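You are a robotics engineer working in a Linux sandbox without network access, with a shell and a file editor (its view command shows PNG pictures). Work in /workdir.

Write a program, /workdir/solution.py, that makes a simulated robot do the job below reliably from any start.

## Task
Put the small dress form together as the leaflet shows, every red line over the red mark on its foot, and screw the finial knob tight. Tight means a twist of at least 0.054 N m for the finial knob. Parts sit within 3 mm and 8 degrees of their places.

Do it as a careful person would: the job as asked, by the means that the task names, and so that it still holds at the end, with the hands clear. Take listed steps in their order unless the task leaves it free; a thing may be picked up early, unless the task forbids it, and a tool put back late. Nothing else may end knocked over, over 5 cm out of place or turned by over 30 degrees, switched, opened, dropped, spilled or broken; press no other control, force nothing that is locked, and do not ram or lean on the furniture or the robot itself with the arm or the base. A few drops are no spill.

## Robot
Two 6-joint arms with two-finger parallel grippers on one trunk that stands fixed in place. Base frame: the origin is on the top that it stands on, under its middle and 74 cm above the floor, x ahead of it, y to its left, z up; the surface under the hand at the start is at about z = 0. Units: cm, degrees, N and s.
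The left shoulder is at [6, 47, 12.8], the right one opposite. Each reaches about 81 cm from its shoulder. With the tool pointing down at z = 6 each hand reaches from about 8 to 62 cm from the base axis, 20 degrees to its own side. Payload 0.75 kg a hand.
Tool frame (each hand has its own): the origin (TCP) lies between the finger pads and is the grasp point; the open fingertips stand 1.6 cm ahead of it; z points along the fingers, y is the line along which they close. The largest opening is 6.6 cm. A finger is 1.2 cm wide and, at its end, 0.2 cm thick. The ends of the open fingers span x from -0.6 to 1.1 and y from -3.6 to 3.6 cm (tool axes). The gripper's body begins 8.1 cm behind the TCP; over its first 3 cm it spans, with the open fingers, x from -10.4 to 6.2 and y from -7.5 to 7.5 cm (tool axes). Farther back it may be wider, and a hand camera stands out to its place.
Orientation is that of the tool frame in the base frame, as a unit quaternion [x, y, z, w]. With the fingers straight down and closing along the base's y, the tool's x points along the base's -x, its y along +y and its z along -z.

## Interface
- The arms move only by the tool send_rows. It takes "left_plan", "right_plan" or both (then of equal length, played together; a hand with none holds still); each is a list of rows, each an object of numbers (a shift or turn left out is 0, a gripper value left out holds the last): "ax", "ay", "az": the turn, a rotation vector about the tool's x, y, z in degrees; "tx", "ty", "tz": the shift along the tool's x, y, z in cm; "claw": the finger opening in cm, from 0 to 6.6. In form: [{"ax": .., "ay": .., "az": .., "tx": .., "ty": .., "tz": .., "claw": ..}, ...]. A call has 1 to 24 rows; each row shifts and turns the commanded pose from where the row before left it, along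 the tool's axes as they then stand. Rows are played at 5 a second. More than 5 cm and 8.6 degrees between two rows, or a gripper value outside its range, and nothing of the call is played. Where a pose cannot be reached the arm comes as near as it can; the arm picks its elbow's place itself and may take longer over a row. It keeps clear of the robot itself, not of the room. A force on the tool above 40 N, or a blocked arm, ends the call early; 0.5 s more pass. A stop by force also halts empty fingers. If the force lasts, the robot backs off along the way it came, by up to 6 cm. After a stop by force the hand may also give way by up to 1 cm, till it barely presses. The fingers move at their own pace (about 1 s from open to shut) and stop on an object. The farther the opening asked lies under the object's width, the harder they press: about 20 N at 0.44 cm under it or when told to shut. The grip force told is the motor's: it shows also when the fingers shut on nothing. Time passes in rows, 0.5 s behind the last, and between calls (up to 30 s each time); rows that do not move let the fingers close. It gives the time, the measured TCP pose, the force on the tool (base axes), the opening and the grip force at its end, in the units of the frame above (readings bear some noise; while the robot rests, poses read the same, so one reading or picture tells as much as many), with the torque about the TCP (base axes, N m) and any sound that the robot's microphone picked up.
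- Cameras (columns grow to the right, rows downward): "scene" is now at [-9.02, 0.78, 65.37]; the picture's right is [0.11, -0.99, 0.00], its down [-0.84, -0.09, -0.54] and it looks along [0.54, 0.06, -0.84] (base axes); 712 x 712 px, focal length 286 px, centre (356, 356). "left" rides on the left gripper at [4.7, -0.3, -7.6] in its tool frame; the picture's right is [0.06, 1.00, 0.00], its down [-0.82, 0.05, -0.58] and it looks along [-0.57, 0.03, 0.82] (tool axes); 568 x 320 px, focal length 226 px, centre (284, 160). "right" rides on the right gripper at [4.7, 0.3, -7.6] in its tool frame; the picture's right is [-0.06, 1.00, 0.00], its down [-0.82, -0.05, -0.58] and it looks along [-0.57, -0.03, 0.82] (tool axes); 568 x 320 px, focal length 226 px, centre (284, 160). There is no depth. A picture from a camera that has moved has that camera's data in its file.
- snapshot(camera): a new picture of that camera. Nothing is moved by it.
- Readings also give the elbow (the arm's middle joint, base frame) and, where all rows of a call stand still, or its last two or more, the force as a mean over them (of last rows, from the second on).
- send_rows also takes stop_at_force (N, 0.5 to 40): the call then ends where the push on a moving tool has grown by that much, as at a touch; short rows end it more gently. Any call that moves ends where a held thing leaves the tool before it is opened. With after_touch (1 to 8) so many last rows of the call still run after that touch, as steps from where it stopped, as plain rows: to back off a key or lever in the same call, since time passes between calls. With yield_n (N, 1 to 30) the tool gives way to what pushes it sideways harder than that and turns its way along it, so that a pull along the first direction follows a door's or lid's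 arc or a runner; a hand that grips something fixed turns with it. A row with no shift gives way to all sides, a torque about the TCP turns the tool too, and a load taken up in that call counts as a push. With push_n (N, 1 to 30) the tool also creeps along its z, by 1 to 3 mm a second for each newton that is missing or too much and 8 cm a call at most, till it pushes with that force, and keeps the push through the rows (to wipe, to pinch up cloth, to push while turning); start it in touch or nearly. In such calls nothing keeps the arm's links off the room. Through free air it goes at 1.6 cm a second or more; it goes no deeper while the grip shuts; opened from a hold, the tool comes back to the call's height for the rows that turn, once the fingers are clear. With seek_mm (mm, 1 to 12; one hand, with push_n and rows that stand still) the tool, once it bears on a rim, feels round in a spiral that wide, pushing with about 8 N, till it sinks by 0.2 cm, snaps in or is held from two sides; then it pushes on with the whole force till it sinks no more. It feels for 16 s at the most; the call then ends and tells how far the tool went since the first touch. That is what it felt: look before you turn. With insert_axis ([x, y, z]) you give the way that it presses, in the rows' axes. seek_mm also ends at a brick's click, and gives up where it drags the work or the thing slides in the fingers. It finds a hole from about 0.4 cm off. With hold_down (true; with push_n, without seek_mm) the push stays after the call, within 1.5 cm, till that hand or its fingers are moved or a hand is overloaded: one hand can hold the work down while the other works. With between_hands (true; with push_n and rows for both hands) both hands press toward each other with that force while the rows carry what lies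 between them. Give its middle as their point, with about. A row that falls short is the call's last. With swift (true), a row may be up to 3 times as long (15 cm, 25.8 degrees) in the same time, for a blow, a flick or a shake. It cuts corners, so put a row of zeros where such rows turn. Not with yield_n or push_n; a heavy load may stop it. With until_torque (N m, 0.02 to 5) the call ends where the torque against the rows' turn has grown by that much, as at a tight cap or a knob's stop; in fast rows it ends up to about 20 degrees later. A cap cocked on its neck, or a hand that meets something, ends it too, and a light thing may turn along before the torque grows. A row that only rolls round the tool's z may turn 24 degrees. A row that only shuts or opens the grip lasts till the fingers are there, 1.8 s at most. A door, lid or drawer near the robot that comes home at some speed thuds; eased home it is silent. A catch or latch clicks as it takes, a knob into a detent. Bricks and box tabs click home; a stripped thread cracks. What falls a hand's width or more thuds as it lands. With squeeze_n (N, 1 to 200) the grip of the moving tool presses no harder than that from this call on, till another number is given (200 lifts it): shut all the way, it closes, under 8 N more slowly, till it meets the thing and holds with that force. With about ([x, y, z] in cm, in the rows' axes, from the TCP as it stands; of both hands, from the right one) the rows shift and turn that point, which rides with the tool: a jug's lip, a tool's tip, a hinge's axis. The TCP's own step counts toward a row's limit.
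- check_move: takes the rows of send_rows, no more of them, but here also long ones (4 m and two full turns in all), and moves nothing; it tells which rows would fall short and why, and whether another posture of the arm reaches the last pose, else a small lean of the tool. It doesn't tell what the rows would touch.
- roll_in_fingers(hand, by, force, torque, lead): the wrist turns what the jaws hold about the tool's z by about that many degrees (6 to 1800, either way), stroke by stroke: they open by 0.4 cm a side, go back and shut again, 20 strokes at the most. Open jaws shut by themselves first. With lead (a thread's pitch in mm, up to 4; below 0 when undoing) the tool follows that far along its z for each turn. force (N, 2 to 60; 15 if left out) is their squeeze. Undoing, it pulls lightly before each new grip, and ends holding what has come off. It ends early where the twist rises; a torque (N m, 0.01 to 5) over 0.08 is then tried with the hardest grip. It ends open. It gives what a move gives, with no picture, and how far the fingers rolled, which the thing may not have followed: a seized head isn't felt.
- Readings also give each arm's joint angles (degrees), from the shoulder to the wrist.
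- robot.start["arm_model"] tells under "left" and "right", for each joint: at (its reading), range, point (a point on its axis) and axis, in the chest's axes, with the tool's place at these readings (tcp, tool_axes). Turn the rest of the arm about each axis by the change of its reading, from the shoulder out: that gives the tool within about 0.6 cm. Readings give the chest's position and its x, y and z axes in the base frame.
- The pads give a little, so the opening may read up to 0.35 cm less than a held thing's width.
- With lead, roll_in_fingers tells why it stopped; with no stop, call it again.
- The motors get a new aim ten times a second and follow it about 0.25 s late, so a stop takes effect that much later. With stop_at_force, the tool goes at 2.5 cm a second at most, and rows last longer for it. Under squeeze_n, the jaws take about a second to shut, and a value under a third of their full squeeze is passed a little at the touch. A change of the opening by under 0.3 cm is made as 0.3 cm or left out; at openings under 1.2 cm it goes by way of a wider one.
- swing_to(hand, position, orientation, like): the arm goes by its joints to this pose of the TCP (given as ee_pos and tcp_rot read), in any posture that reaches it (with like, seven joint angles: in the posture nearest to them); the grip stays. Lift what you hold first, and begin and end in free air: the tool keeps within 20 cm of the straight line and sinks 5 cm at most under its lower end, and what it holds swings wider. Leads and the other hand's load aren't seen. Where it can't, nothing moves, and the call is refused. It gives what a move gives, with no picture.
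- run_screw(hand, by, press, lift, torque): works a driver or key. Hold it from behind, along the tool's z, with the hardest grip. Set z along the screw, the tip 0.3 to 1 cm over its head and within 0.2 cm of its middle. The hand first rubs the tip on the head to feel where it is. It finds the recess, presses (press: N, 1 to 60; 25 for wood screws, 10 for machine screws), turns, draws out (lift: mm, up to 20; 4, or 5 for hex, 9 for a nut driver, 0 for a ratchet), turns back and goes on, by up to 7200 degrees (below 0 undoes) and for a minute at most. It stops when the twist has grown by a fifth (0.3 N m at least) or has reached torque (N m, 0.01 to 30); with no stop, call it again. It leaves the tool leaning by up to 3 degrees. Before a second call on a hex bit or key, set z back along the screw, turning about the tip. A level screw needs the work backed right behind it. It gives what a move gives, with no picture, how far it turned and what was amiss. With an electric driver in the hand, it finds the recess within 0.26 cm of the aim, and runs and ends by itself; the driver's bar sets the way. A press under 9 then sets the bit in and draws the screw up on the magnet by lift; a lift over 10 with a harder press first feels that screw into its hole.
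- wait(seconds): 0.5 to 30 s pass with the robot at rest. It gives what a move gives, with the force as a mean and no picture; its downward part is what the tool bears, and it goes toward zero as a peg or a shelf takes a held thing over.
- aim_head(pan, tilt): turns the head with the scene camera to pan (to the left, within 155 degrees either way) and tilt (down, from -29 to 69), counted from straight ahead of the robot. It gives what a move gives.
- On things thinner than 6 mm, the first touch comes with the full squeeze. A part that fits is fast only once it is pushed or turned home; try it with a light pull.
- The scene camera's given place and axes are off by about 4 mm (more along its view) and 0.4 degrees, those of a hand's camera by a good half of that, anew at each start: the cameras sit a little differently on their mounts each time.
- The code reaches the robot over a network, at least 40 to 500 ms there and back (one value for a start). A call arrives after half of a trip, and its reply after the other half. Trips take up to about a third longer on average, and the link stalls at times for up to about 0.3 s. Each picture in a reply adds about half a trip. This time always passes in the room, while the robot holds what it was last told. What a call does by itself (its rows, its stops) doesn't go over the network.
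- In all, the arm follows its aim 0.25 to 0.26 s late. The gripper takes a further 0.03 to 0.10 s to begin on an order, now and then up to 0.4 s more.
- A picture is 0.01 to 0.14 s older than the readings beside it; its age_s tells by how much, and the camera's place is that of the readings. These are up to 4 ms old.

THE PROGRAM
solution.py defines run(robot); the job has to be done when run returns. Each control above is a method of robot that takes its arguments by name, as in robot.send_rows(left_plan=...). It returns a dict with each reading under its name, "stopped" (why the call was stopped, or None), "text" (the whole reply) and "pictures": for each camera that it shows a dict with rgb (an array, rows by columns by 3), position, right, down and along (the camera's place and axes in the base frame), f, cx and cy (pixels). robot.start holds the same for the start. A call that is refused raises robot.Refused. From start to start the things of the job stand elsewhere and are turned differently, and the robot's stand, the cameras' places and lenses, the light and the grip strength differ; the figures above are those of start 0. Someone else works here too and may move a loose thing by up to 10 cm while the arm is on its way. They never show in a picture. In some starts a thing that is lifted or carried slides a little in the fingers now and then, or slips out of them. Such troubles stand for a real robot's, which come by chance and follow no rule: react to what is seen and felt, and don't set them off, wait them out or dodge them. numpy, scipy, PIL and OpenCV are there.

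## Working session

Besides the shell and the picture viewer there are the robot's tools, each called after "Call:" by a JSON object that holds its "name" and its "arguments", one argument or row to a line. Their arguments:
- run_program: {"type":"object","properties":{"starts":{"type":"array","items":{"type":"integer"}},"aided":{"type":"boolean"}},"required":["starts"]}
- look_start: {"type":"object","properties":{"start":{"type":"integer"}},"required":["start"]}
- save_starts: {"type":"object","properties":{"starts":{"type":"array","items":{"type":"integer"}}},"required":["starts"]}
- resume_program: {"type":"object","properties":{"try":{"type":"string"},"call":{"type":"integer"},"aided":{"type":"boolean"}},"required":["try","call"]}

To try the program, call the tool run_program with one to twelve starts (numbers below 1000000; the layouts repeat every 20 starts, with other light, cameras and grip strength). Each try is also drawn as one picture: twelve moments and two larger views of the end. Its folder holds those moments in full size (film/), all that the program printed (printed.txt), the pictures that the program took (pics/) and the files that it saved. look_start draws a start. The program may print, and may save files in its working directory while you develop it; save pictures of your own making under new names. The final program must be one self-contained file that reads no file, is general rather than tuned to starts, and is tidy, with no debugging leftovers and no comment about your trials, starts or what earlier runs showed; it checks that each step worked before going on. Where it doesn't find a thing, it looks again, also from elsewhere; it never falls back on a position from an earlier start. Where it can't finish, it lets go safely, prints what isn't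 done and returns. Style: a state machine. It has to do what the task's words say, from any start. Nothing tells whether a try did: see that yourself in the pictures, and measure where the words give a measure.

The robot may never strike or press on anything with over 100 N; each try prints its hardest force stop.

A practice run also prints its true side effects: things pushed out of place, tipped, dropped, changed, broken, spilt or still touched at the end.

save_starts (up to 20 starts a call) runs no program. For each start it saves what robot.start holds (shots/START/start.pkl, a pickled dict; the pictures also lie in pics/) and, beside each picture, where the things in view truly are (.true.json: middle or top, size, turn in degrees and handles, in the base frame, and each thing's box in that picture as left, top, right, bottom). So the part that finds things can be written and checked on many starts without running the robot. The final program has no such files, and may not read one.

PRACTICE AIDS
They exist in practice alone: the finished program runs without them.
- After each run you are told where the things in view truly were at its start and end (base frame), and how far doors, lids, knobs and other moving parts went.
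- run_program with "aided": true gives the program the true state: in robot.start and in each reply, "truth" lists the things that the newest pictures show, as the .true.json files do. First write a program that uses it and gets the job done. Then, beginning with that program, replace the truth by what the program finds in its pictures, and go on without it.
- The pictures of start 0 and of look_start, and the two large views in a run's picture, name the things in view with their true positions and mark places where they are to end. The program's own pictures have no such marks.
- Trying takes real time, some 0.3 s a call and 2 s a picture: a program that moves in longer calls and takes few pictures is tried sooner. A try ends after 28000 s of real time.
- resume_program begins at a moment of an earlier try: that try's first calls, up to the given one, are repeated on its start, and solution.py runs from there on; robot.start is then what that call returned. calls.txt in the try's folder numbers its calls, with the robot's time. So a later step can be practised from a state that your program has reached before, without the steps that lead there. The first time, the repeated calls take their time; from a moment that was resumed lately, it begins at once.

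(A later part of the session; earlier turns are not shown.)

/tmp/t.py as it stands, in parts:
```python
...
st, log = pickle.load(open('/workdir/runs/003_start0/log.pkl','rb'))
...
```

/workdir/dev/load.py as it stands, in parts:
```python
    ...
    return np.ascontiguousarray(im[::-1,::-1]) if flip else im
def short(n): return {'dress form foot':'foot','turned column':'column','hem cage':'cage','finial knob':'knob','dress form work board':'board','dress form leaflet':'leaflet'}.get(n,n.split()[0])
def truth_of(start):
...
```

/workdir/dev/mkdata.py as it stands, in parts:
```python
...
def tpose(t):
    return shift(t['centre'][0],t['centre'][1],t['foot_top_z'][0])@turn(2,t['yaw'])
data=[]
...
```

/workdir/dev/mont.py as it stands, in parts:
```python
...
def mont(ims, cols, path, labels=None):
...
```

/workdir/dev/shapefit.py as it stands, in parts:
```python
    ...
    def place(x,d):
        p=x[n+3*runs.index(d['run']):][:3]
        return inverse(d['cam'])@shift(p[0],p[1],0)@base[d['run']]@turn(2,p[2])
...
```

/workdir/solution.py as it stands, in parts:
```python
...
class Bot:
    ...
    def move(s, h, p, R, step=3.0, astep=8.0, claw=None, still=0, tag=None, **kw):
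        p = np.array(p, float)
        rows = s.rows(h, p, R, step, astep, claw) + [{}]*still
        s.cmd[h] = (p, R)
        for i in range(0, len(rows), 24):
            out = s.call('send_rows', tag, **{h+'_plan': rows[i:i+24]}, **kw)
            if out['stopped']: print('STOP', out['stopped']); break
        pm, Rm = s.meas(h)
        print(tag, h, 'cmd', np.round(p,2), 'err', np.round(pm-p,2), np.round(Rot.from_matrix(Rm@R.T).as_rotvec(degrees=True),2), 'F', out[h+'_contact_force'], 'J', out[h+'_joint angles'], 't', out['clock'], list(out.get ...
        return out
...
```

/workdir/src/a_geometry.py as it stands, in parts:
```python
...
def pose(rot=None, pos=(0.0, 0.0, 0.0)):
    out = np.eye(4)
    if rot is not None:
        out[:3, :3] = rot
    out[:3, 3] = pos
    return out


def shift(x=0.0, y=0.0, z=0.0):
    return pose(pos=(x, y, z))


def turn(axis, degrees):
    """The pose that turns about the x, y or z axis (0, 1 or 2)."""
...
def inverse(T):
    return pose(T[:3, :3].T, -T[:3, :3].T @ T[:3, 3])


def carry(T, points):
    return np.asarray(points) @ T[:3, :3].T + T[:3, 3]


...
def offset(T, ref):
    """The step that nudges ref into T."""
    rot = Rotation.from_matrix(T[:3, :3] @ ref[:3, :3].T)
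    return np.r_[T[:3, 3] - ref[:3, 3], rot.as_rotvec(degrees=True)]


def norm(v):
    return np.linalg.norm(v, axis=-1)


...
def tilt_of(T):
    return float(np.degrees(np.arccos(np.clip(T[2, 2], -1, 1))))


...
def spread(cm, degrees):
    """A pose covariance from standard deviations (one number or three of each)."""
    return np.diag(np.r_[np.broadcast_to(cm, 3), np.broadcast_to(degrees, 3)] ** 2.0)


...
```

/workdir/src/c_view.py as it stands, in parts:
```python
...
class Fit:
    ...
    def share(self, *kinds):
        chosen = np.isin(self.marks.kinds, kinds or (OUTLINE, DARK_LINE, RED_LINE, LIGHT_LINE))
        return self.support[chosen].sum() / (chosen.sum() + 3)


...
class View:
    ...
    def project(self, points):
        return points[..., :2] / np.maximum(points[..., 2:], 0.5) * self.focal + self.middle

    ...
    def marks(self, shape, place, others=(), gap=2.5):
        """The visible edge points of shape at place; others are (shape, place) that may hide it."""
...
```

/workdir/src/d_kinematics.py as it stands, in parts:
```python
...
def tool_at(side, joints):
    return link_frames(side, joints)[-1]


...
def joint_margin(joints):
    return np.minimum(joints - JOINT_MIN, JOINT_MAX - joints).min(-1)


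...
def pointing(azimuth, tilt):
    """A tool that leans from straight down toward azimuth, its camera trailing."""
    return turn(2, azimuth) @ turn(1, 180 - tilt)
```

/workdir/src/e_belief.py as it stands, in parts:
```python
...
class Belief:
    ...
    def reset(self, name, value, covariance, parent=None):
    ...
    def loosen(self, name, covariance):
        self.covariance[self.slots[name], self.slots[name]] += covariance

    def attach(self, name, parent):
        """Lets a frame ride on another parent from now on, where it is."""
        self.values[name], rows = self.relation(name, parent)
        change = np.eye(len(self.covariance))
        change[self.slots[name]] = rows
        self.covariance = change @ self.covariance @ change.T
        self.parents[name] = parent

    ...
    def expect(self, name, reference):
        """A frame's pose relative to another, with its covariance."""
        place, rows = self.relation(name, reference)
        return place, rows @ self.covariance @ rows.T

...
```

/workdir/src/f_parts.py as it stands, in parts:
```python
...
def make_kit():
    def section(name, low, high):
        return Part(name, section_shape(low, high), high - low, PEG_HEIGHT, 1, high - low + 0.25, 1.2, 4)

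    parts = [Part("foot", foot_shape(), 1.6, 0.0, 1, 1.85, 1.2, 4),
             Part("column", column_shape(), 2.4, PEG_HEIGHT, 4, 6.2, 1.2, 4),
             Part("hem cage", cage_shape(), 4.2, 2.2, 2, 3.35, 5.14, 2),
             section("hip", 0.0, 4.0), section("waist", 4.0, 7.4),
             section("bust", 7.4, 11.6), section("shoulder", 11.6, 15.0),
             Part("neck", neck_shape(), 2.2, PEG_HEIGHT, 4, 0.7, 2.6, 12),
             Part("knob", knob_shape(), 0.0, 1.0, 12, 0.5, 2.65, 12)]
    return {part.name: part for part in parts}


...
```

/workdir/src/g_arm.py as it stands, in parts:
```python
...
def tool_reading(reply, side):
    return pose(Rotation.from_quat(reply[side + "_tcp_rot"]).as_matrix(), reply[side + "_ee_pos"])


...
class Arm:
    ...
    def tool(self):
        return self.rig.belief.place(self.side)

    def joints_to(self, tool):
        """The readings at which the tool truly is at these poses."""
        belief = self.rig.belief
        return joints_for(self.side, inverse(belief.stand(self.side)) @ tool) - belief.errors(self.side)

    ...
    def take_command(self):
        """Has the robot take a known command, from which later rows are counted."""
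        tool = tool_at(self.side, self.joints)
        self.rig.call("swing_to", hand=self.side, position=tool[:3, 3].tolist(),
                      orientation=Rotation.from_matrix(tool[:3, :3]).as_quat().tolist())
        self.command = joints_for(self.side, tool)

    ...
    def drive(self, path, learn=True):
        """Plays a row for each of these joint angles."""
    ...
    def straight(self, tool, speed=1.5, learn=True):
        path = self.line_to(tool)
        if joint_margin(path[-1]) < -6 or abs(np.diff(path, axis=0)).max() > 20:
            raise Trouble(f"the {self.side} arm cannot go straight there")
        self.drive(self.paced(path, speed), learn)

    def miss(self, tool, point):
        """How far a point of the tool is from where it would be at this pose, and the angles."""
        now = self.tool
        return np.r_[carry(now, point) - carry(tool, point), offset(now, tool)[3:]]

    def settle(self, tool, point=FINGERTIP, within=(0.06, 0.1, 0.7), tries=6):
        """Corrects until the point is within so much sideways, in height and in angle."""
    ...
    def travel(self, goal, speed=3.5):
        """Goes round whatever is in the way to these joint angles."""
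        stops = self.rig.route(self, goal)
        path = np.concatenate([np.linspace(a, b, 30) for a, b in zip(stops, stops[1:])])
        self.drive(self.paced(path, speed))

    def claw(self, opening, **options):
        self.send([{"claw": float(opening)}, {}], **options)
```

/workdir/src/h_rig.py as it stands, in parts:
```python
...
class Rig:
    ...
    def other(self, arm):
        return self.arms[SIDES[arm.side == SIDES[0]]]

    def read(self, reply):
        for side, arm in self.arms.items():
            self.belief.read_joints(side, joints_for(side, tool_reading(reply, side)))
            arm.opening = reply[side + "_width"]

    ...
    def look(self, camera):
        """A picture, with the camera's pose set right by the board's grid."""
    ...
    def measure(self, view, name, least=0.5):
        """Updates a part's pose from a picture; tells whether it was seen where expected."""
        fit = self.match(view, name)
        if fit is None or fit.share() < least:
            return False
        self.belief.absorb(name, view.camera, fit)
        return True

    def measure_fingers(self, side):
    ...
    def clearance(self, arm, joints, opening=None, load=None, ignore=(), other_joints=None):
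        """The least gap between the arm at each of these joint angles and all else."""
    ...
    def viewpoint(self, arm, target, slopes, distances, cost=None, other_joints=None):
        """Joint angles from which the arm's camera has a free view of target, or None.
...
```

View /workdir/pics/z2.png

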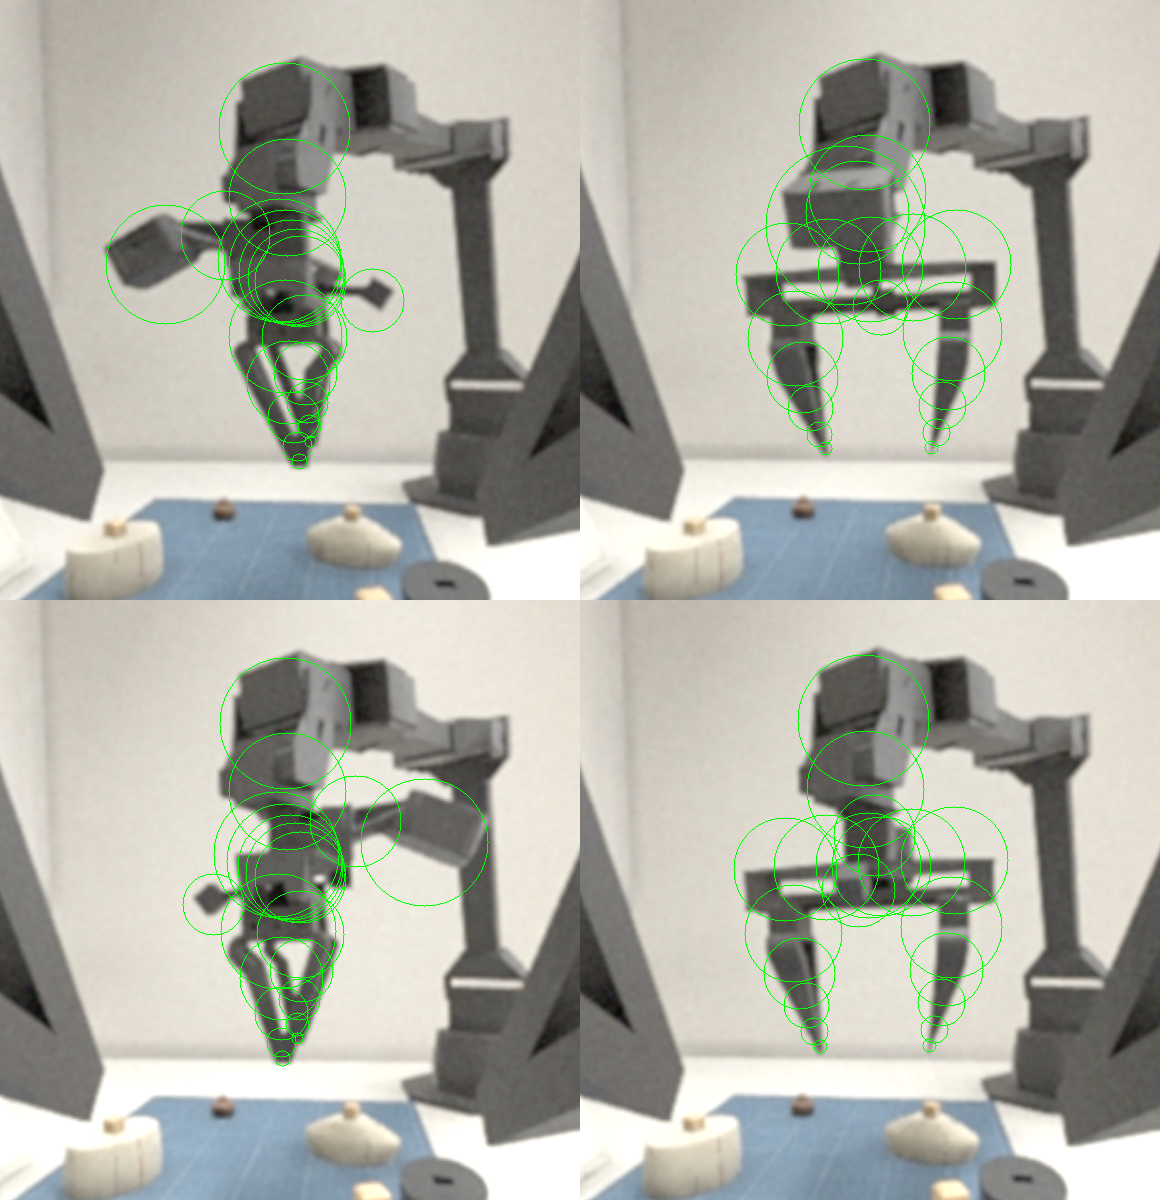

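```bash
cd /workdir && cat > dev/trace.py <<'E'
# ---- development tracing (not part of the final program) ----
import pickle as _pickle, time as _time, os as _os
np.set_printoptions(precision=2, suppress=True, linewidth=200)
_COL=[(0,255,0),(255,255,0),(0,255,255),(255,0,255),(255,255,255)]
def _short(n): return {'dress form foot':'foot','turned column':'column','finial knob':'knob','dress form work board':'board','dress form leaflet':'leaflet','hem cage':'hem cage'}.get(n,n.split()[0])
class _T: n=0; log=[]; truth={}; clock=0; last=None
_call0=Rig.call
def _call(self,control,**kw):
    _T.n+=1
    r=_call0(self,control,**kw)
    _T.last=r
    if 'clock' in r: _T.clock=r['clock']
    for t in r.get('truth',[]) or []: _T.truth[_short(t['name'])]=t
    _T.log.append((control,kw,{k:v for k,v in r.items() if k!='pictures'}))
    txt=r.get('text','')
    if r.get('stopped') or control in('roll_in_fingers',) or 'sound' in r or 'short' in txt: print(f'  [{_T.n}] {control} ->',r.get('stopped'),'|',' '.join(l for l in txt.split('\n') if not l.startswith(('left_','right_','chest','head','clock')))[:500])
    return r
Rig.call=_call
def say(*a): print(f'[{_T.n} {_T.clock:.0f}s]',*a,flush=True)
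_snap0=Rig.snapshot
def _snap(self,camera):
    v=_snap0(self,camera); v.n=_T.n; v.drawn=[]; return v
Rig.snapshot=_snap
def _overlay(view,name,fit):
    _os.makedirs('ov',exist_ok=True)
    view.drawn.append(fit); H,W=view.rgb.shape[:2]
    uv=np.vstack([view.project(f.marks.points) for f in view.drawn]); c=(uv.min(0)+uv.max(0))/2; r=max((uv.max(0)-uv.min(0)).max()/2+12,45)
    z=440/(2*r); M=np.array([[z,0,220-z*c[0]],[0,z,220-z*c[1]]])
    im=cv2.warpAffine((255*np.clip(view.rgb/230,0,1)**.7).astype(np.uint8),M,(440,440),flags=cv2.INTER_CUBIC)
    for f in view.drawn:
        for p,k,s in zip(view.project(f.marks.points)*z+M[:,2],f.marks.kinds,f.support):
            cv2.circle(im,(int(round(p[0])),int(round(p[1]))),1,_COL[k] if s>.3 else (255,0,0),-1)
    if not view.camera.startswith('scene'): im=np.ascontiguousarray(im[::-1,::-1])
    cv2.putText(im,f'{view.n} {view.camera[0]} {name} {fit.share():.2f}',(4,16),0,.55,(255,255,0),1,cv2.LINE_AA)
    cv2.imwrite(f'ov/{view.n:04d}.jpg',im[:,:,::-1])
_match0=Rig.match
def _match(self,view,name):
    before=self.belief.place(name,view.camera); fit=_match0(self,view,name)
    if fit is None: print(f'  [{view.n}] {view.camera[0]} {name} not in view'); return fit
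    cam=self.belief.place(view.camera)
    print(f'  [{view.n}] {view.camera[0]} {name} n={len(fit.support)} share={fit.share():.2f} moved={offset(cam@fit.pose,cam@before)}')
    _overlay(view,name,fit); return fit
Rig.match=_match
_drive0=Arm.drive
def _drive(self,path,learn=True):
    _drive0(self,path,learn)
    if TRACE_MOVES: print(f'  [{_T.n}] {self.side[0]} drive {len(path)} dq={self.joints-path[-1]} miss={offset(tool_at(self.side,self.joints),tool_at(self.side,path[-1]))[:3]} F={_T.last[self.side+"_contact_force"]}')
Arm.drive=_drive
TRACE_MOVES=False
def true_pose(t):
    return shift(t['centre'][0],t['centre'][1],t['foot_top_z'][0])@turn(2,t['yaw'])
def dump_log(robot): _pickle.dump(_T.log,open('log.pkl','wb'))
E
cat > dev/x1.py <<'E'
TRACE_MOVES=True
def grips(part):
    for k in range(part.grip_turns):
        for tilt in (0,15,30,42):
            h=part.grip_height+0.5*np.sin(np.radians(tilt))
            yield tilt,shift(z=h)@pointing(360*k/part.grip_turns,tilt)@shift(*-FINGERTIP)
def plan(rig,name,targets,sides=SIDES):
    part=KIT[name]; place=rig.belief.place(name); best=[]
    for side in sides:
        arm=rig.arms[side]
        for tilt,G in grips(part):
            pick=np.array([place@G,place@G@shift(z=-4),shift(z=5)@place@G]); qp=arm.joints_to(pick)
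            if joint_margin(qp).min()<2: continue
            for target in targets:
                put=np.array([target@G,shift(z=part.sink+2.5)@target@G,target@G@shift(z=-4)]); qq=arm.joints_to(put)
                m=min(joint_margin(qq).min(),joint_margin(qp).min())
                if m<2: continue
                best.append((tilt/30+4/m+abs(qp[0]-qq[0]).max()/300,side,G,target,qp,qq))
    for c,side,G,target,qp,qq in sorted(best,key=lambda b:b[0]):
        arm=rig.arms[side]; w=min(part.grip_width+1.6,6.6)
        c1=rig.clearance(arm,qp,w,ignore=[name]).min()
        if c1>0.05: say('plan',name,side,'tilt',round(180-tilt_of(G)),'cost',round(c,2),'clear',round(c1,2),qp[0],qq[0]); return arm,G,target
PARK={'left':np.array([-20.,5,85,0,80,0]),'right':np.array([20.,5,85,0,80,0])}
def pick(rig,arm,name,G):
    B=rig.belief; part=KIT[name]
    arm.claw(6.6)
    arm.travel(arm.joints_to(B.place(name)@G@shift(z=-4)))
    v=rig.look(arm.side); rig.measure(v,name)
    arm.claw(min(part.grip_width+1.6,6.6))
    T=B.place(name)@G
    arm.straight(T@shift(z=-1.2)); arm.settle(T@shift(z=-1.2),within=(.15,.3,1.5))
    arm.straight(T); say('settled',arm.settle(T,within=(.1,.1,1.0)),arm.miss(T,FINGERTIP))
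    v=rig.look(arm.side); rig.measure(v,name)
    arm.claw(0); say('gripped',arm.opening,_T.last[arm.side+'_finger_force'])
    B.attach(name,arm.side); B.loosen(name,spread(.15,3)); arm.held=name
    arm.straight(shift(z=4)@arm.tool)
    v=rig.look(arm.side); rig.measure(v,name)
    say('in hand',offset(B.place(name,arm.side),inverse(G)),arm.opening)
def observe(rig,arm,names,target,theirs):
    eye=rig.other(arm)
    q=rig.viewpoint(eye,target,(12,22,32),(17,20),other_joints=theirs)
    say('viewpoint',q); eye.travel(q); return eye
def insert(rig,arm,name,parent,variant):
    B=rig.belief; part=KIT[name]; seat=KIT[parent].seat
    def goal(h): return B.place(parent)@shift(z=seat+h)@variant@inverse(B.values[name])
    def rel(): return offset(inverse(shift(z=seat))@B.place(name,parent),variant)
    def point(): return carry(B.values[name],(0,0,3.2 if name=='hem cage' else 0))
    top=(B.place(parent)@shift(z=KIT[parent].shape.height if parent!='hem cage' else 5.4))[:3,3]
    eye=observe(rig,arm,[name,parent],top,arm.joints_to(goal(part.sink+.6)))
    v=rig.look(eye.side); B.loosen('foot',STANDING); rig.measure(v,parent)
    arm.travel(arm.joints_to(goal(part.sink+(4.5 if name=='hem cage' else 2))),2.5)
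    arm.straight(goal(part.sink+.7))
    for k in range(3):
        B.loosen(name,spread(.03,.7))
        for cam in ((eye.side,arm.side) if k==0 else (eye.side,)):
            v=rig.look(cam); rig.measure(v,name)
            if cam==eye.side:
                rig.measure(v,parent)
                if parent=='hem cage': rig.measure(v,'column')
        say('hover',rel(),np.sqrt(np.diag(B.expect(name,parent)[1])))
        if k and norm(arm.miss(goal(rel()[2]),point())[:2])<.07: break
        arm.settle(goal(part.sink+.35),point(),within=(.05,.2,.7))
    for h in (part.sink-.1,part.sink-.45,part.sink/2-.2,.1):
        arm.drive([arm.joints_to(goal(h))],learn=False); say('down',h,rel())
    B.loosen(name,spread(.1,1.5)); B.loosen('foot',STANDING)
    v=rig.look(eye.side); rig.measure(v,name); rig.measure(v,parent); say('in',rel())
    arm.claw(min(part.grip_width+1.6,6.6)); arm.held=None
    B.attach(name,parent); B.loosen(name,spread((.05,.05,.3),1.5)); B.loosen('foot',STANDING)
    arm.straight(arm.tool@shift(z=-4))
    v=rig.look(eye.side); rig.measure(v,name); rig.measure(v,parent); say('released',rel(),[_T.truth.get(n) for n in (name,)])
def setup(robot):
    rig=Rig(robot); B=rig.belief
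    for t in robot.start['truth']:
        n=_short(t['name'])
        if n=='leaflet': B.reset(n,shift(t['centre'][0]-9.65,t['centre'][1])@turn(2,t['yaw'])@turn(2,0)@np.diag([1,1,1,1]),spread(1,1))
        else: B.reset(n,true_pose(t),spread((.3,.3,.01),(.05,.05,2)) if n=='board' else spread((.4,.4,.03),(.3,.3,3)))
        if n in KIT: rig.found.add(n)
    return rig
def run(robot):
    rig=setup(robot); B=rig.belief
    try:
        for side,arm in rig.arms.items():
            arm.take_command(); say('fingers',rig.measure_fingers(side),B.values[side+' camera'][:3,3]); rig.look(side)
        for side,arm in rig.arms.items(): arm.travel(PARK[side]); rig.look(side)
        spot=shift(30,-3,.9)
        arm,G,target=plan(rig,'foot',[spot@turn(2,a) for a in (0,20,-20)])
        pick(rig,arm,'foot',G)
        goal=lambda h: shift(z=h)@target@inverse(B.values['foot'])
        arm.travel(arm.joints_to(goal(2.5)),2); arm.settle(goal(1),within=(.2,.2,1)); arm.straight(goal(0),learn=False)
        arm.claw(3); arm.held=None; B.attach('foot',None); B.reset('foot',target,spread((.3,.3,.02),(.2,.2,3)))
        arm.straight(arm.tool@shift(z=-4)); arm.claw(6.6); v=rig.look(arm.side); rig.measure(v,'foot'); say('foot',B.place('foot')[:3,3],_T.truth['foot'])
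        for parent,name in zip(ORDER,ORDER[1:5]):
            for side,a in rig.arms.items(): a.travel(PARK[side])
            part=KIT[name]; base=B.place(parent)@shift(z=KIT[parent].seat)
            arm,G,target=plan(rig,name,[base@turn(2,360*j/part.symmetry) for j in range(part.symmetry)])
            variant=inverse(base)@target
            B.values[name]=B.values[name]@inverse(variant); G=variant@G
            pick(rig,arm,name,G)
            insert(rig,arm,name,parent,np.eye(4))
    except Exception:
        import traceback; traceback.print_exc(file=__import__('sys').stdout)
    dump_log(robot)
E
cat > build.sh <<'E'
#!/bin/bash
# usage: build.sh [extra dev files]
cd /workdir
python - "$@" <<'P'
import glob,sys
parts=[open(f).read().strip('\n') for f in sorted(glob.glob('src/[a-z]_*.py'))+sys.argv[1:]]
open('solution.py','w').write('\n\n\n'.join(parts)+'\n')
P
python -c "import ast;ast.parse(open('solution.py').read())"
E
chmod +x build.sh; ./build.sh dev/trace.py dev/x1.py
cat > dev/fake.py <<'E'
# kinematic stand-in robot (no real pictures) for catching plain errors
import pickle,sys,os,numpy as np
os.makedirs('/tmp/fk',exist_ok=True); os.chdir('/tmp/fk')
exec(open('/workdir/solution.py').read())
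sys.path.insert(0,'/workdir/dev')
import glob,json
class Fake:
    class Refused(Exception): pass
    def __init__(s,n):
        s.start=pickle.load(open(f'/workdir/shots/{n}/start.pkl','rb')); j=json.load(open(f'/workdir/shots/{n}/pics/000_scene.true.json')); s.start['truth']=j if isinstance(j,list) else j['things']
        s.T={h:tool_reading(s.start,h) for h in SIDES}; s.w={h:6.6 for h in SIDES}; s.t=0
        s.m={h:inverse(s.T[h])@View(s.start['pictures'][h],np.ones(3,np.float32)).told for h in SIDES}
    def rd(s):
        r={'stopped':None,'text':'','clock':s.t,'truth':s.start['truth']}
        for h in SIDES: r.update({h+'_ee_pos':s.T[h][:3,3],h+'_tcp_rot':Rotation.from_matrix(s.T[h][:3,:3]).as_quat(),h+'_width':s.w[h],h+'_contact_force':[0,0,0],h+'_finger_force':0})
        return r
    def swing_to(s,hand,position,orientation): return s.rd()
    def send_rows(s,**k):
        for h in SIDES:
            for r in k.get(h+'_plan',[]):
                t=np.array([r.get(a,0) for a in('tx','ty','tz')]); a=np.array([r.get(a,0) for a in('ax','ay','az')]); assert norm(t)<=5 and norm(a)<=8.6
                s.T[h]=s.T[h]@pose(Rotation.from_rotvec(a,degrees=True).as_matrix(),t); s.w[h]=max(r.get('claw',s.w[h]),1.1); s.t+=.2
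        return s.rd()
    def snapshot(s,camera):
        p=dict(s.start['pictures'][camera])
        if camera in SIDES: T=s.T[camera]@s.m[camera]; p.update(position=T[:3,3],right=T[:3,0],down=T[:3,1],along=T[:3,2],rgb=p['rgb']*0+80)
        return {'pictures':{camera:p},'stopped':None,'text':''}
TRACE_MOVES=False
run(Fake(int(sys.argv[1])))
E
time python dev/fake.py 0 | grep -v share= | cut -c1-200
```

```text
[2 0s] fingers False [ 4.74 -0.3  -7.56]
[5 0s] fingers False [ 4.61  0.28 -7.54]
[10 6s] plan foot left tilt 0 cost 0.57 clear 1.82 [-52.11  55.13  46.35   0.    78.52 -50.11] [ -64.08   56.97   42.92    0.     80.1  -134.08]
[19 14s] settled True [ 0.03  0.04 -0.08 -0.    0.08  0.02]
[21 14s] gripped 1.1 0
[23 16s] in hand [ 0.02 -0.04 -0.08 -0.01 -0.08  0.02] 1.1
[31 24s] foot [30.  -3.   0.9] {'name': 'dress form foot', 'centre': [39.1, 4.0, 2.3], 'size': [11.2, 11.2, 2.8], 'yaw': -92.0, 'tilt': 0, 'foot_top_z': [0.9, 3.7], 'box': [341, 319, 381, 353]}
[34 31s] plan column right tilt 0 cost 0.43 clear 5.01 [  71.59   50.64   46.12    0.     83.24 -139.41] [ 61.81  42.13  57.89   0.    79.98 -98.19]
[44 41s] settled True [ 0.07 -0.03 -0.03 -0.02 -0.06 -0.11]
[46 41s] gripped 1.1 0
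[48 43s] in hand [-0.05 -0.07 -0.03  0.05 -0.04 -0.11] 1.1
[48 43s] viewpoint [-36.74  55.34  55.62 -49.85  82.69 111.29]
[55 52s] hover [-0.08 -0.01  1.78 -0.14  0.03  0.18] [1.35 1.63 0.26 3.61 3.91 6.05]
[57 52s] hover [ 0.03  0.    1.6   0.06  0.   -0.1 ] [1.35 1.63 0.26 3.69 3.97 6.09]
[58 52s] down 1.0999999999999999 [-0.05 -0.    1.05 -0.05  0.02  0.1 ]
[59 52s] down 0.75 [ 0.01 -0.01  0.7  -0.05  0.02 -0.05]
[60 53s] down 0.39999999999999997 [-0.02 -0.01  0.35 -0.05  0.02  0.03]
[61 53s] down 0.1 [-0.02 -0.01  0.05 -0.05  0.02  0.02]
[62 53s] in [-0.02 -0.01  0.05 -0.05  0.02  0.02]
[65 55s] released [-0.02 -0.01  0.05 -0.05  0.02  0.02] [{'name': 'turned column', 'centre': [23.2, 3.9, 4.8], 'size': [3.2, 3.2, 7.8], 'yaw': -149.0, 'tilt': 0, 'foot_top_z': [0.9, 8.7], 'box': [349,
[68 65s] plan hem cage right tilt 42 cost 1.79 clear 0.56 [  42.93   39.66   81.43   41.66   76.42 -121.71] [  46.41   53.82   47.63   38.11   96.66 -115.27]
[75 73s] settled True [-0.   -0.   -0.01 -0.01 -0.   -0.01]
[77 73s] gripped 1.1 0
[79 75s] in hand [-0.01 -0.   -0.01 -0.   -0.   -0.01] 1.1
[79 75s] viewpoint [-56.47  15.64 108.32 -62.41  15.95  73.64]
[85 85s] hover [ 0.06 -0.01  2.86  0.01 -0.08  0.01] [1.23 2.09 0.6  5.4  5.57 7.81]
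[87 85s] hover [-0.01  0.    2.55  0.02  0.02  0.  ] [1.24 2.09 0.6  5.44 5.61 7.84]
[88 85s] down 2.1 [ 0.04 -0.01  2.09 -0.   -0.02 -0.03]
[89 85s] down 1.7500000000000002 [ 0.01 -0.    1.74 -0.   -0.02  0.01]
[90 86s] down 0.9000000000000001 [ 0.04 -0.01  0.89 -0.   -0.02 -0.03]
[91 86s] down 0.1 [ 0.01 -0.    0.09 -0.   -0.02  0.01]
[92 86s] in [ 0.01 -0.    0.09 -0.   -0.02  0.01]
[95 88s] released [ 0.01 -0.    0.09 -0.   -0.02  0.01] [{'name': 'hem cage', 'centre': [27.1, -8.7, 3.0], 'size': [9.3, 6.1, 4.2], 'yaw': -32.0, 'tilt': 0, 'foot_top_z': [0.9, 5.1], 'box': [392, 359,
[98 98s] plan hip right tilt 0 cost 0.7 clear 4.22 [ 47.56  40.89  66.99   0.    72.12 -61.44] [60.99 41.33 50.03 -0.01 88.7  80.95]
[104 105s] settled True [-0.04  0.03 -0.01  0.02  0.05  0.07]
[106 105s] gripped 1.1 0
[108 107s] in hand [ 0.05 -0.03 -0.01  0.04  0.04  0.07] 1.1
[108 107s] viewpoint [-54.71  10.24 113.56 -63.18  17.32  75.47]
[115 120s] hover [-0.01  0.    1.93  0.06  0.06  0.04] [3.83 3.27 0.49 8.35 6.37 7.76]
[117 120s] hover [ 0.04 -0.01  1.54 -0.01 -0.04 -0.07] [3.83 3.28 0.49 8.38 6.41 7.79]
[118 120s] down 1.0999999999999999 [0.   0.   1.11 0.02 0.04 0.02]
[119 120s] down 0.75 [ 0.03 -0.01  0.74 -0.01 -0.02 -0.05]
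[120 121s] down 0.39999999999999997 [ 0.02 -0.    0.39 -0.    0.01 -0.02]
[121 121s] down 0.1 [ 0.02 -0.    0.09 -0.    0.01 -0.02]
[122 121s] in [ 0.02 -0.    0.09 -0.    0.01 -0.02]
[125 123s] released [ 0.02 -0.    0.09 -0.    0.01 -0.02] [{'name': 'hip section', 'centre': [38.9, -11.5, 3.5], 'size': [8.6, 5.5, 5.2], 'yaw': 109.0, 'tilt': 0, 'foot_top_z': [0.9, 6.1], 'box': [402
[127 132s] plan waist left tilt 30 cost 1.33 clear 3.81 [-26.31  28.47  93.82  33.15  40.54 -67.6 ] [-73.    37.32  54.65  24.99  70.68 -57.78]
[133 138s] settled True [ 0.01  0.01  0.01 -0.01 -0.01  0.02]
[135 139s] gripped 1.1 0
[137 140s] in hand [ 0.02 -0.01 -0.    0.    0.01  0.02] 1.1
[137 140s] viewpoint [ 40.59   9.64 106.83  58.73  42.89 -87.22]
[143 151s] hover [ 0.07  0.06  1.92 -0.01 -0.1   0.12] [3.95 2.55 0.75 8.28 6.43 7.86]
[145 151s] hover [-0.03 -0.03  1.54 -0.02  0.01 -0.02] [3.95 2.57 0.75 8.31 6.47 7.89]
[146 152s] down 1.0999999999999999 [ 0.04  0.03  1.1   0.02 -0.02  0.05]
[147 152s] down 0.75 [-0.   -0.01  0.75  0.02 -0.02 -0.01]
[148 152s] down 0.39999999999999997 [ 0.02  0.01  0.4   0.02 -0.02  0.02]
[149 152s] down 0.1 [ 0.02  0.01  0.1   0.02 -0.02  0.02]
[150 152s] in [ 0.02  0.01  0.1   0.02 -0.02  0.02]
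[153 154s] released [ 0.02  0.01  0.1   0.02 -0.02  0.02] [{'name': 'waist section', 'centre': [51.7, 32.7, 3.2], 'size': [7.9, 5.1, 4.6], 'yaw': 19.0, 'tilt': 0, 'foot_top_z': [0.9, 5.5], 'box': [263
real	0m3.540s
user	0m6.428s
sys	0m0.076s
```

Call:
{"name": "run_program", "arguments": {
  "starts": [0],
  "aided": true
}}

```text
start 0: the program ran to its end; ended at 120 s after 85 calls; force stops 1, the hardest at 42 N; side effects: form cage is still touched; picture: runs/008_start0/film.png
truly, at the start (base frame, cm): dress form foot middle [39.1, 4.0, 2.3], turned -92.0 degrees; turned column middle [23.2, 3.9, 4.8], turned -149.0 degrees; hem cage middle [27.1, -8.7, 3.0], turned -32.0 degrees; hip section middle [38.9, -11.5, 3.5], turned 109.0 degrees; waist section middle [51.7, 32.7, 3.2], turned 19.0 degrees; bust section middle [46.0, 18.3, 3.6], turned -106.0 degrees; shoulder section middle [24.5, -22.5, 3.2], turned 169.0 degrees; neck section middle [41.5, 36.9, 2.5], turned 89.0 degrees; finial knob middle [34.4, -30.5, 2.2], turned 118.0 degrees; dress form work board middle [36.1, 4.1, 0.5], turned -92.0 degrees; dress form leaflet middle [65.5, 4.1, 13.3], turned -91.0 degrees
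truly, at the end (base frame, cm): dress form foot middle [30.3, -3.0, 2.3], turned -21.0 degrees; turned column middle [33.3, 2.4, 2.8], turned 151.0 degrees; hem cage middle [26.2, -10.3, 3.0], turned -29.0 degrees; hip section middle [38.9, -11.4, 3.5], turned 109.0 degrees; waist section middle [51.7, 32.7, 3.2], turned 19.0 degrees; bust section middle [46.0, 18.3, 3.6], turned -106.0 degrees; shoulder section middle [24.5, -22.5, 3.2], turned 169.0 degrees; neck section middle [41.5, 36.9, 2.5], turned 89.0 degrees; finial knob middle [34.4, -30.5, 2.2], turned 118.0 degrees; dress form work board middle [36.1, 4.1, 0.5], turned -92.0 degrees; dress form leaflet middle [65.5, 4.1, 13.3], turned -91.0 degrees
5.9]}]
  [73] l drive 26 dq=[-0.02 -0.84  0.26 -0.47 -0.21  0.5 ] miss=[-0.23 -0.1   0.39] F=[5.4, -1.8, 2.1]
  [74] r drive 24 dq=[ 0.23 -0.79  0.27  0.04 -0.33  0.09] miss=[-0.18  0.1   0.36] F=[5.4, 1.0, 1.9]
[74 105s] plan hem cage right tilt 42 cost 1.72 clear 0.43 [  44.27   39.79   81.83   38.65   73.92 -121.62] [  47.65   51.55   50.8    34.49   91.6  -112.47]
  [77] r drive 26 dq=[-0.2   0.63 -0.14 -0.18  0.2   0.04] miss=[ 0.1  -0.16 -0.42] F=[-4.6, -3.4, 0.6]
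  [78] r hem cage n=166 share=0.11 moved=[-0.12  0.1  -0.06  0.24 -0.15 -1.91]
  [80] r drive 6 dq=[-0.15 -0.05 -0.04  0.17  0.02 -0.14] miss=[0.09 0.   0.09] F=[1.8, 0.7, 5.6]
  [81] r drive 4 dq=[-1.32 -0.76 -0.34  0.52  0.7   1.26] miss=[ 0.82 -0.3   0.86] F=[4.1, -5.1, 19.5]
  [82] r drive 1 dq=[-1.33 -0.77 -0.29  0.56  0.65  1.35] miss=[ 0.83 -0.31  0.85] F=[2.1, -7.5, 21.8]
  [83] r drive 1 dq=[-1.28 -0.78 -0.31  0.43  0.56  1.67] miss=[ 0.84 -0.3   0.83] F=[3.4, -9.1, 29.9]
  [84] r drive 1 dq=[-1.23 -0.81 -0.29  0.33  0.46  1.71] miss=[ 0.84 -0.29  0.82] F=[5.2, -9.1, 35.3]
  [85] send_rows -> stopped in row 1 (right hand): the force on the tool passed its limit at 42 N (the readings are from after the stop); the commanded pose is now the measured one | right joints allow a turn about the tool's z of: [290.0, -50.0] stops so far: 1, the hardest at 42 N stopped in row 1 (right hand): the force on the tool passed its limit at 42 N (the readings are from after the stop); the commanded pose is now the measured one
Traceback (most recent call last):
  File "solution.py", line 1295, in run
    pick(rig,arm,name,G)
    ~~~~^^^^^^^^^^^^^^^^
  File "solution.py", line 1229, in pick
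    arm.straight(T); say('settled',arm.settle(T,within=(.1,.1,1.0)),arm.miss(T,FINGERTIP))
                                   ~~~~~~~~~~^^^^^^^^^^^^^^^^^^^^^^
  File "solution.py", line 930, in settle
    self.drive([self.joints_to(tool)])
    ~~~~~~~~~~^^^^^^^^^^^^^^^^^^^^^^^^
  File "solution.py", line 1189, in _drive
    _drive0(self,path,learn)
    ~~~~~~~^^^^^^^^^^^^^^^^^
  File "solution.py", line 882, in drive
    self.send(rows[k:k + ROWS_PER_CALL])
    ~~~~~~~~~^^^^^^^^^^^^^^^^^^^^^^^^^^^
  File "solution.py", line 865, in send
    raise Trouble(f"the {self.side} arm was stopped: {reply['stopped']}")
<run_path>.Trouble: the right arm was stopped: stopped in row 1 (right hand): the force on the tool passed its limit at 42 N (the readings are from after the stop); the commanded pose is now the measured one
```

```bash
cd /workdir && head -90 runs/008_start0/printed.txt | cut -c1-190; cat > dev/ov.py <<'E'
import sys,glob,cv2,numpy as np
sys.path.insert(0,'/workdir/dev'); from mont import mont
run=glob.glob(f'/workdir/runs/{sys.argv[1]}*')[0]; lo=int(sys.argv[2]); hi=int(sys.argv[3]); cols=int(sys.argv[4]) if len(sys.argv)>4 else 4
fs=[f for f in sorted(glob.glob(run+'/ov/*.jpg')) if lo<=int(f[-8:-4])<=hi]
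sz=min(440,1400//cols)
mont([cv2.resize(cv2.imread(f)[:,:,::-1],(sz,sz),interpolation=cv2.INTER_AREA) for f in fs],cols,'/workdir/pics/ov.png'); print(len(fs))
E
python dev/ov.py 008 0 100
```

```text
[2 1s] fingers True [ 4.46 -0.45 -7.27]
[5 2s] fingers True [ 4.91  0.34 -7.81]
  [7] l drive 16 dq=[-0.06  0.75  0.06 -0.03  0.21 -0.19] miss=[ 0.02 -0.06 -0.52] F=[6.2, -2.9, 1.7]
  [9] r drive 16 dq=[-0.03  0.54  0.29  0.02 -0.03 -0.13] miss=[ 0.01 -0.01 -0.51] F=[5.4, 2.0, 1.4]
[10 10s] plan foot left tilt 0 cost 0.57 clear 1.82 [-52.04  54.79  46.82  -0.77  76.85 -50.12] [ -64.04   56.76   43.16   -0.72   78.54 -134.12]
  [12] l drive 20 dq=[ 0.06  0.74  0.5  -0.11  0.13  0.19] miss=[-0.18  0.25 -0.97] F=[-5.4, 8.1, -0.8]
  [13] l foot n=115 share=0.82 moved=[-0.2   0.06 -0.01 -0.1   0.29 -0.06]
  [15] l drive 6 dq=[ 0.02  0.24 -0.86  0.11  0.15  0.09] miss=[ 0.22 -0.2   0.22] F=[4.1, -5.4, 0.0]
  [16] l drive 1 dq=[ 0.03  0.19  0.42  0.04 -0.6   0.13] miss=[ 0.03  0.03 -0.39] F=[6.6, -9.3, -0.7]
  [17] l drive 1 dq=[ 0.04  0.07  0.24  0.02 -0.15  0.13] miss=[-0.01  0.07 -0.19] F=[3.3, -4.3, -1.9]
  [18] l drive 4 dq=[-0.05 -0.16  0.17  0.05 -0.17  0.06] miss=[-0.02 -0.02  0.07] F=[1.5, -1.0, 2.4]
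[18 23s] settled True [-0.02 -0.03  0.06 -0.1  -0.14 -0.12]
  [19] l foot n=100 share=0.65 moved=[ 0.   -0.   -0.04 -0.04 -0.11  0.01]
[20 24s] gripped 1.2 20.1
  [21] l drive 8 dq=[ 0.01  1.57  0.73 -0.05 -0.19 -0.16] miss=[-0.24  0.3  -1.87] F=[0.5, -1.5, -12.1]
  [22] l foot n=64 share=0.70 moved=[ 0.02 -0.03 -0.04 -0.2  -0.19  0.43]
[22 26s] in hand [-0.03 -0.02  0.03  0.09 -0.04 -0.54] 1.2
  [24] l drive 26 dq=[-0.05  0.4  -0.07  0.13  0.14 -0.08] miss=[-0.03  0.06 -0.35] F=[-5.6, 10.2, -9.2]
  [25] l drive 1 dq=[ 0.14 -0.02  0.31  0.02 -0.07  0.15] miss=[ 0.08  0.16 -0.15] F=[1.0, -1.3, -6.7]
  [26] l drive 4 dq=[ 0.08 -0.   -0.24  0.07  0.12  0.1 ] miss=[ 0.12 -0.01  0.12] F=[0.3, -0.7, -6.0]
  [28] l drive 8 dq=[ 0.05 -0.61 -0.87 -0.03  0.2   0.21] miss=[ 0.17 -0.25  1.06] F=[-0.1, -0.6, -3.9]
  [30] l foot n=123 share=0.83 moved=[ 0.08  0.01  0.05 -0.26  0.39 -0.58]
[30 40s] foot [30.05 -2.99  0.92] {'name': 'dress form foot', 'centre': [30.3, -3.0, 2.3], 'size': [11.2, 11.2, 2.8], 'yaw': -21.0, 'tilt': 1, 'foot_top_z': [0.9, 3.8]}
  [32] l drive 30 dq=[-0.09 -1.47  0.18  0.13 -0.36 -0.53] miss=[-0.22  0.07  0.84] F=[5.1, -2.6, 1.8]
  [33] r drive 2 dq=[ 0.06  0.04  0.52 -0.07 -0.1   0.19] miss=[-0.14 -0.04 -0.32] F=[1.0, 1.1, -2.7]
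[33 48s] plan column right tilt 0 cost 0.43 clear 5.0 [  72.99   51.25   46.12   -3.23   81.63 -138.88] [ 63.13  42.89  57.44  -3.11  78.83 -97.16]
  [36] r drive 30 dq=[-0.04  0.91 -0.42  0.08  0.52 -0.  ] miss=[-0.   -0.05 -0.63] F=[-2.2, -7.0, -0.6]
  [37] r column n=149 share=0.75 moved=[-0.17  0.11 -0.02 -0.09  0.04  0.9 ]
  [39] r drive 8 dq=[ 0.01  0.29  0.13  0.19 -0.37 -0.06] miss=[-0.06  0.08 -0.34] F=[3.0, 9.5, 0.7]
  [40] r drive 1 dq=[-0.    0.32 -0.   -0.3  -0.03 -0.06] miss=[ 0.1  -0.04 -0.29] F=[0.3, 0.1, -2.3]
  [41] r drive 4 dq=[ 0.   -0.12  0.12 -0.32 -0.13  0.04] miss=[ 0.1  -0.03  0.06] F=[1.4, 4.5, 1.4]
  [42] r drive 1 dq=[-0.01  0.04 -0.13 -0.04  0.15  0.09] miss=[ 0.02 -0.01  0.03] F=[-2.7, -8.6, -1.0]
[42 63s] settled True [ 0.02 -0.01  0.03 -0.07 -0.03 -0.09]
  [43] r column n=181 share=0.67 moved=[-0.03 -0.01 -0.12  0.11 -0.36 -0.56]
[44 65s] gripped 1.1 19.7
  [45] r drive 8 dq=[ 0.07  0.08  0.33  0.06 -0.25 -0.12] miss=[-0.09 -0.   -0.25] F=[1.9, 4.8, -1.5]
  [46] r column n=111 share=0.70 moved=[-0.22 -0.   -0.22  0.62 -0.67  1.11]
[46 67s] in hand [-0.16 -0.01  0.37 -0.02  1.36 -0.61] 1.1
[46 67s] viewpoint [-36.2   55.46  55.38 -50.6   81.49 111.71]
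  [48] l drive 26 dq=[ 0.13  0.75 -0.65  0.19  0.46  0.14] miss=[ 0.12  0.09 -0.39] F=[-6.2, 4.9, 0.4]
  [49] l foot n=147 share=0.63 moved=[ 0.02  0.01 -0.02 -0.08 -0.07 -1.04]
  [50] r drive 16 dq=[ 0.04  0.07 -0.12  0.01 -0.15  0.08] miss=[ 0.01  0.1  -0.  ] F=[3.8, 7.1, 0.8]
  [51] r drive 6 dq=[-0.07 -0.13 -0.14  0.09  0.21 -0.09] miss=[ 0.02 -0.03  0.19] F=[-0.5, 0.6, 2.1]
  [52] l column n=85 share=0.77 moved=[ 0.1  -0.17  0.29  0.64 -0.33 -0.01]
  [52] l foot n=144 share=0.51 moved=[-0.07 -0.05  0.01 -0.31  0.18 -1.21]
  [53] r column n=115 share=0.69 moved=[-0.03  0.05 -0.01 -0.93  0.57 -0.32]
[53 79s] hover [0.28 0.02 2.32 0.52 0.43 1.17] [0.03 0.03 0.02 0.23 0.22 1.57]
  [54] r drive 1 dq=[-0.12 -0.17 -0.04  0.31  0.21 -0.12] miss=[-0.02 -0.05  0.16] F=[0.3, 1.1, 1.0]
  [55] r drive 1 dq=[-0.02 -0.08  0.1   0.17 -0.03  0.  ] miss=[-0.05 -0.    0.02] F=[1.2, -0.4, 2.8]
  [56] r drive 1 dq=[-0.    0.1  -0.06 -0.34  0.04  0.08] miss=[ 0.11 -0.05 -0.05] F=[-3.6, -6.8, -1.0]
  [57] r drive 1 dq=[ 0.02  0.11 -0.14 -0.13  0.18  0.07] miss=[ 0.02 -0.02 -0.02] F=[3.8, 5.5, -0.2]
  [58] r drive 1 dq=[ 0.02  0.11 -0.17 -0.13  0.21  0.07] miss=[ 0.02 -0.02 -0.  ] F=[3.5, 6.3, -0.9]
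  [59] r drive 1 dq=[ 0.02  0.01 -0.02 -0.1   0.05  0.07] miss=[ 0.01 -0.02  0.01] F=[3.7, 5.9, 0.1]
  [60] l column n=87 share=0.74 moved=[ 0.14 -0.12  0.03  0.09 -0.24  0.07]
  [60] l foot n=143 share=0.50 moved=[-0.04 -0.02  0.01 -0.18  0.07  0.19]
[60 84s] hover [ 0.21 -0.07  1.58  0.13 -0.29  0.03] [0.04 0.05 0.03 0.62 0.39 1.68]
  [61] r drive 1 dq=[-0.01 -0.02  0.11  0.27 -0.08 -0.09] miss=[-0.08  0.02 -0.04] F=[-3.8, -6.9, -1.3]
  [62] r drive 1 dq=[ 0.08  0.03 -0.06 -0.08  0.05  0.04] miss=[-0.04  0.03  0.  ] F=[2.7, 4.0, 0.9]
  [63] l column n=86 share=0.71 moved=[ 0.02  0.    0.02 -0.13 -0.36  0.05]
  [63] l foot n=143 share=0.51 moved=[-0.03 -0.02  0.01 -0.22  0.11  0.16]
[63 86s] hover [-0.01  0.03  1.56  0.13 -0.45 -0.06] [0.03 0.05 0.02 0.74 0.43 1.63]
  [64] r drive 1 dq=[ 0.17 -0.27  0.22 -0.12 -0.4   0.16] miss=[-0.07  0.1   0.13] F=[0.8, 0.4, 5.4]
[64 87s] down 1.0999999999999999 [-0.09  0.12  1.22  0.44 -0.15  0.02]
  [65] r drive 1 dq=[ 0.16 -0.34 -0.32 -0.07  0.09  0.01] miss=[-0.05  0.15  0.46] F=[-0.1, 1.5, 8.5]
[65 88s] down 0.75 [-0.08  0.19  1.21  0.55 -0.12  0.15]
  [66] r drive 1 dq=[ 0.19 -0.53 -0.55 -0.05  0.05  0.07] miss=[-0.03  0.28  0.76] F=[1.9, 3.7, 13.8]
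[66 88s] down 0.39999999999999997 [-0.11  0.38  1.16  1.02 -0.14  0.12]
  [67] r drive 1 dq=[ 0.15 -0.69 -0.68  0.09 -0.1   0.02] miss=[0.02 0.39 0.97] F=[1.3, 4.5, 15.4]
[67 89s] down 0.1 [-0.12  0.55  1.07  1.48 -0.05  0.1 ]
  [68] l column n=90 share=0.76 moved=[ 0.03 -0.24  0.08 -0.88 -1.22  0.27]
  [68] l foot n=117 share=0.52 moved=[-0.09 -0.08  0.01 -0.34  0.6  -1.26]
[68 89s] in [ 0.03  0.43  1.14  1.6  -1.86  1.62]
  [70] r drive 8 dq=[ 0.02 -0.08  0.19  0.03 -0.12 -0.16] miss=[-0.04 -0.01 -0.03] F=[0.2, 0.9, -2.4]
  [71] l column n=113 share=0.22 moved=[ 0.18 -0.19 -0.32  3.6   1.99  0.75]
  [71] l foot n=109 share=0.52 moved=[ 0.04  0.03  0.01 -0.05 -0.19 -1.57]
[71 93s] released [ 0.27  0.05  0.54  0.66 -1.75  1.87] [{'name': 'turned column', 'centre': [33.3, 2.4, 2.8], 'size': [3.2, 3.2, 7.8], 'yaw': 151.0, 'tilt': 110, 'foot_top_z': [-0.3, 5.9]}]
  [73] l drive 26 dq=[-0.02 -0.84  0.26 -0.47 -0.21  0.5 ] miss=[-0.23 -0.1   0.39] F=[5.4, -1.8, 2.1]
  [74] r drive 24 dq=[ 0.23 -0.79  0.27  0.04 -0.33  0.09] miss=[-0.18  0.1   0.36] F=[5.4, 1.0, 1.9]
[74 105s] plan hem cage right tilt 42 cost 1.72 clear 0.43 [  44.27   39.79   81.83   38.65   73.92 -121.62] [  47.65   51.55   50.8    34.49   91.6  -112.47]
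  [77] r drive 26 dq=[-0.2   0.63 -0.14 -0.18  0.2   0.04] miss=[ 0.1  -0.16 -0.42] F=[-4.6, -3.4, 0.6]
  [78] r hem cage n=166 share=0.11 moved=[-0.12  0.1  -0.06  0.24 -0.15 -1.91]
  [80] r drive 6 dq=[-0.15 -0.05 -0.04  0.17  0.02 -0.14] miss=[0.09 0.   0.09] F=[1.8, 0.7, 5.6]
  [81] r drive 4 dq=[-1.32 -0.76 -0.34  0.52  0.7   1.26] miss=[ 0.82 -0.3   0.86] F=[4.1, -5.1, 19.5]
  [82] r drive 1 dq=[-1.33 -0.77 -0.29  0.56  0.65  1.35] miss=[ 0.83 -0.31  0.85] F=[2.1, -7.5, 21.8]
  [83] r drive 1 dq=[-1.28 -0.78 -0.31  0.43  0.56  1.67] miss=[ 0.84 -0.3   0.83] F=[3.4, -9.1, 29.9]
  [84] r drive 1 dq=[-1.23 -0.81 -0.29  0.33  0.46  1.71] miss=[ 0.84 -0.29  0.82] F=[5.2, -9.1, 35.3]
  [85] send_rows -> stopped in row 1 (right hand): the force on the tool passed its limit at 42 N (the readings are from after the stop); the commanded pose is now the measured one | right j
Traceback (most recent call last):
  File "solution.py", line 1295, in run
    pick(rig,arm,name,G)
15
```

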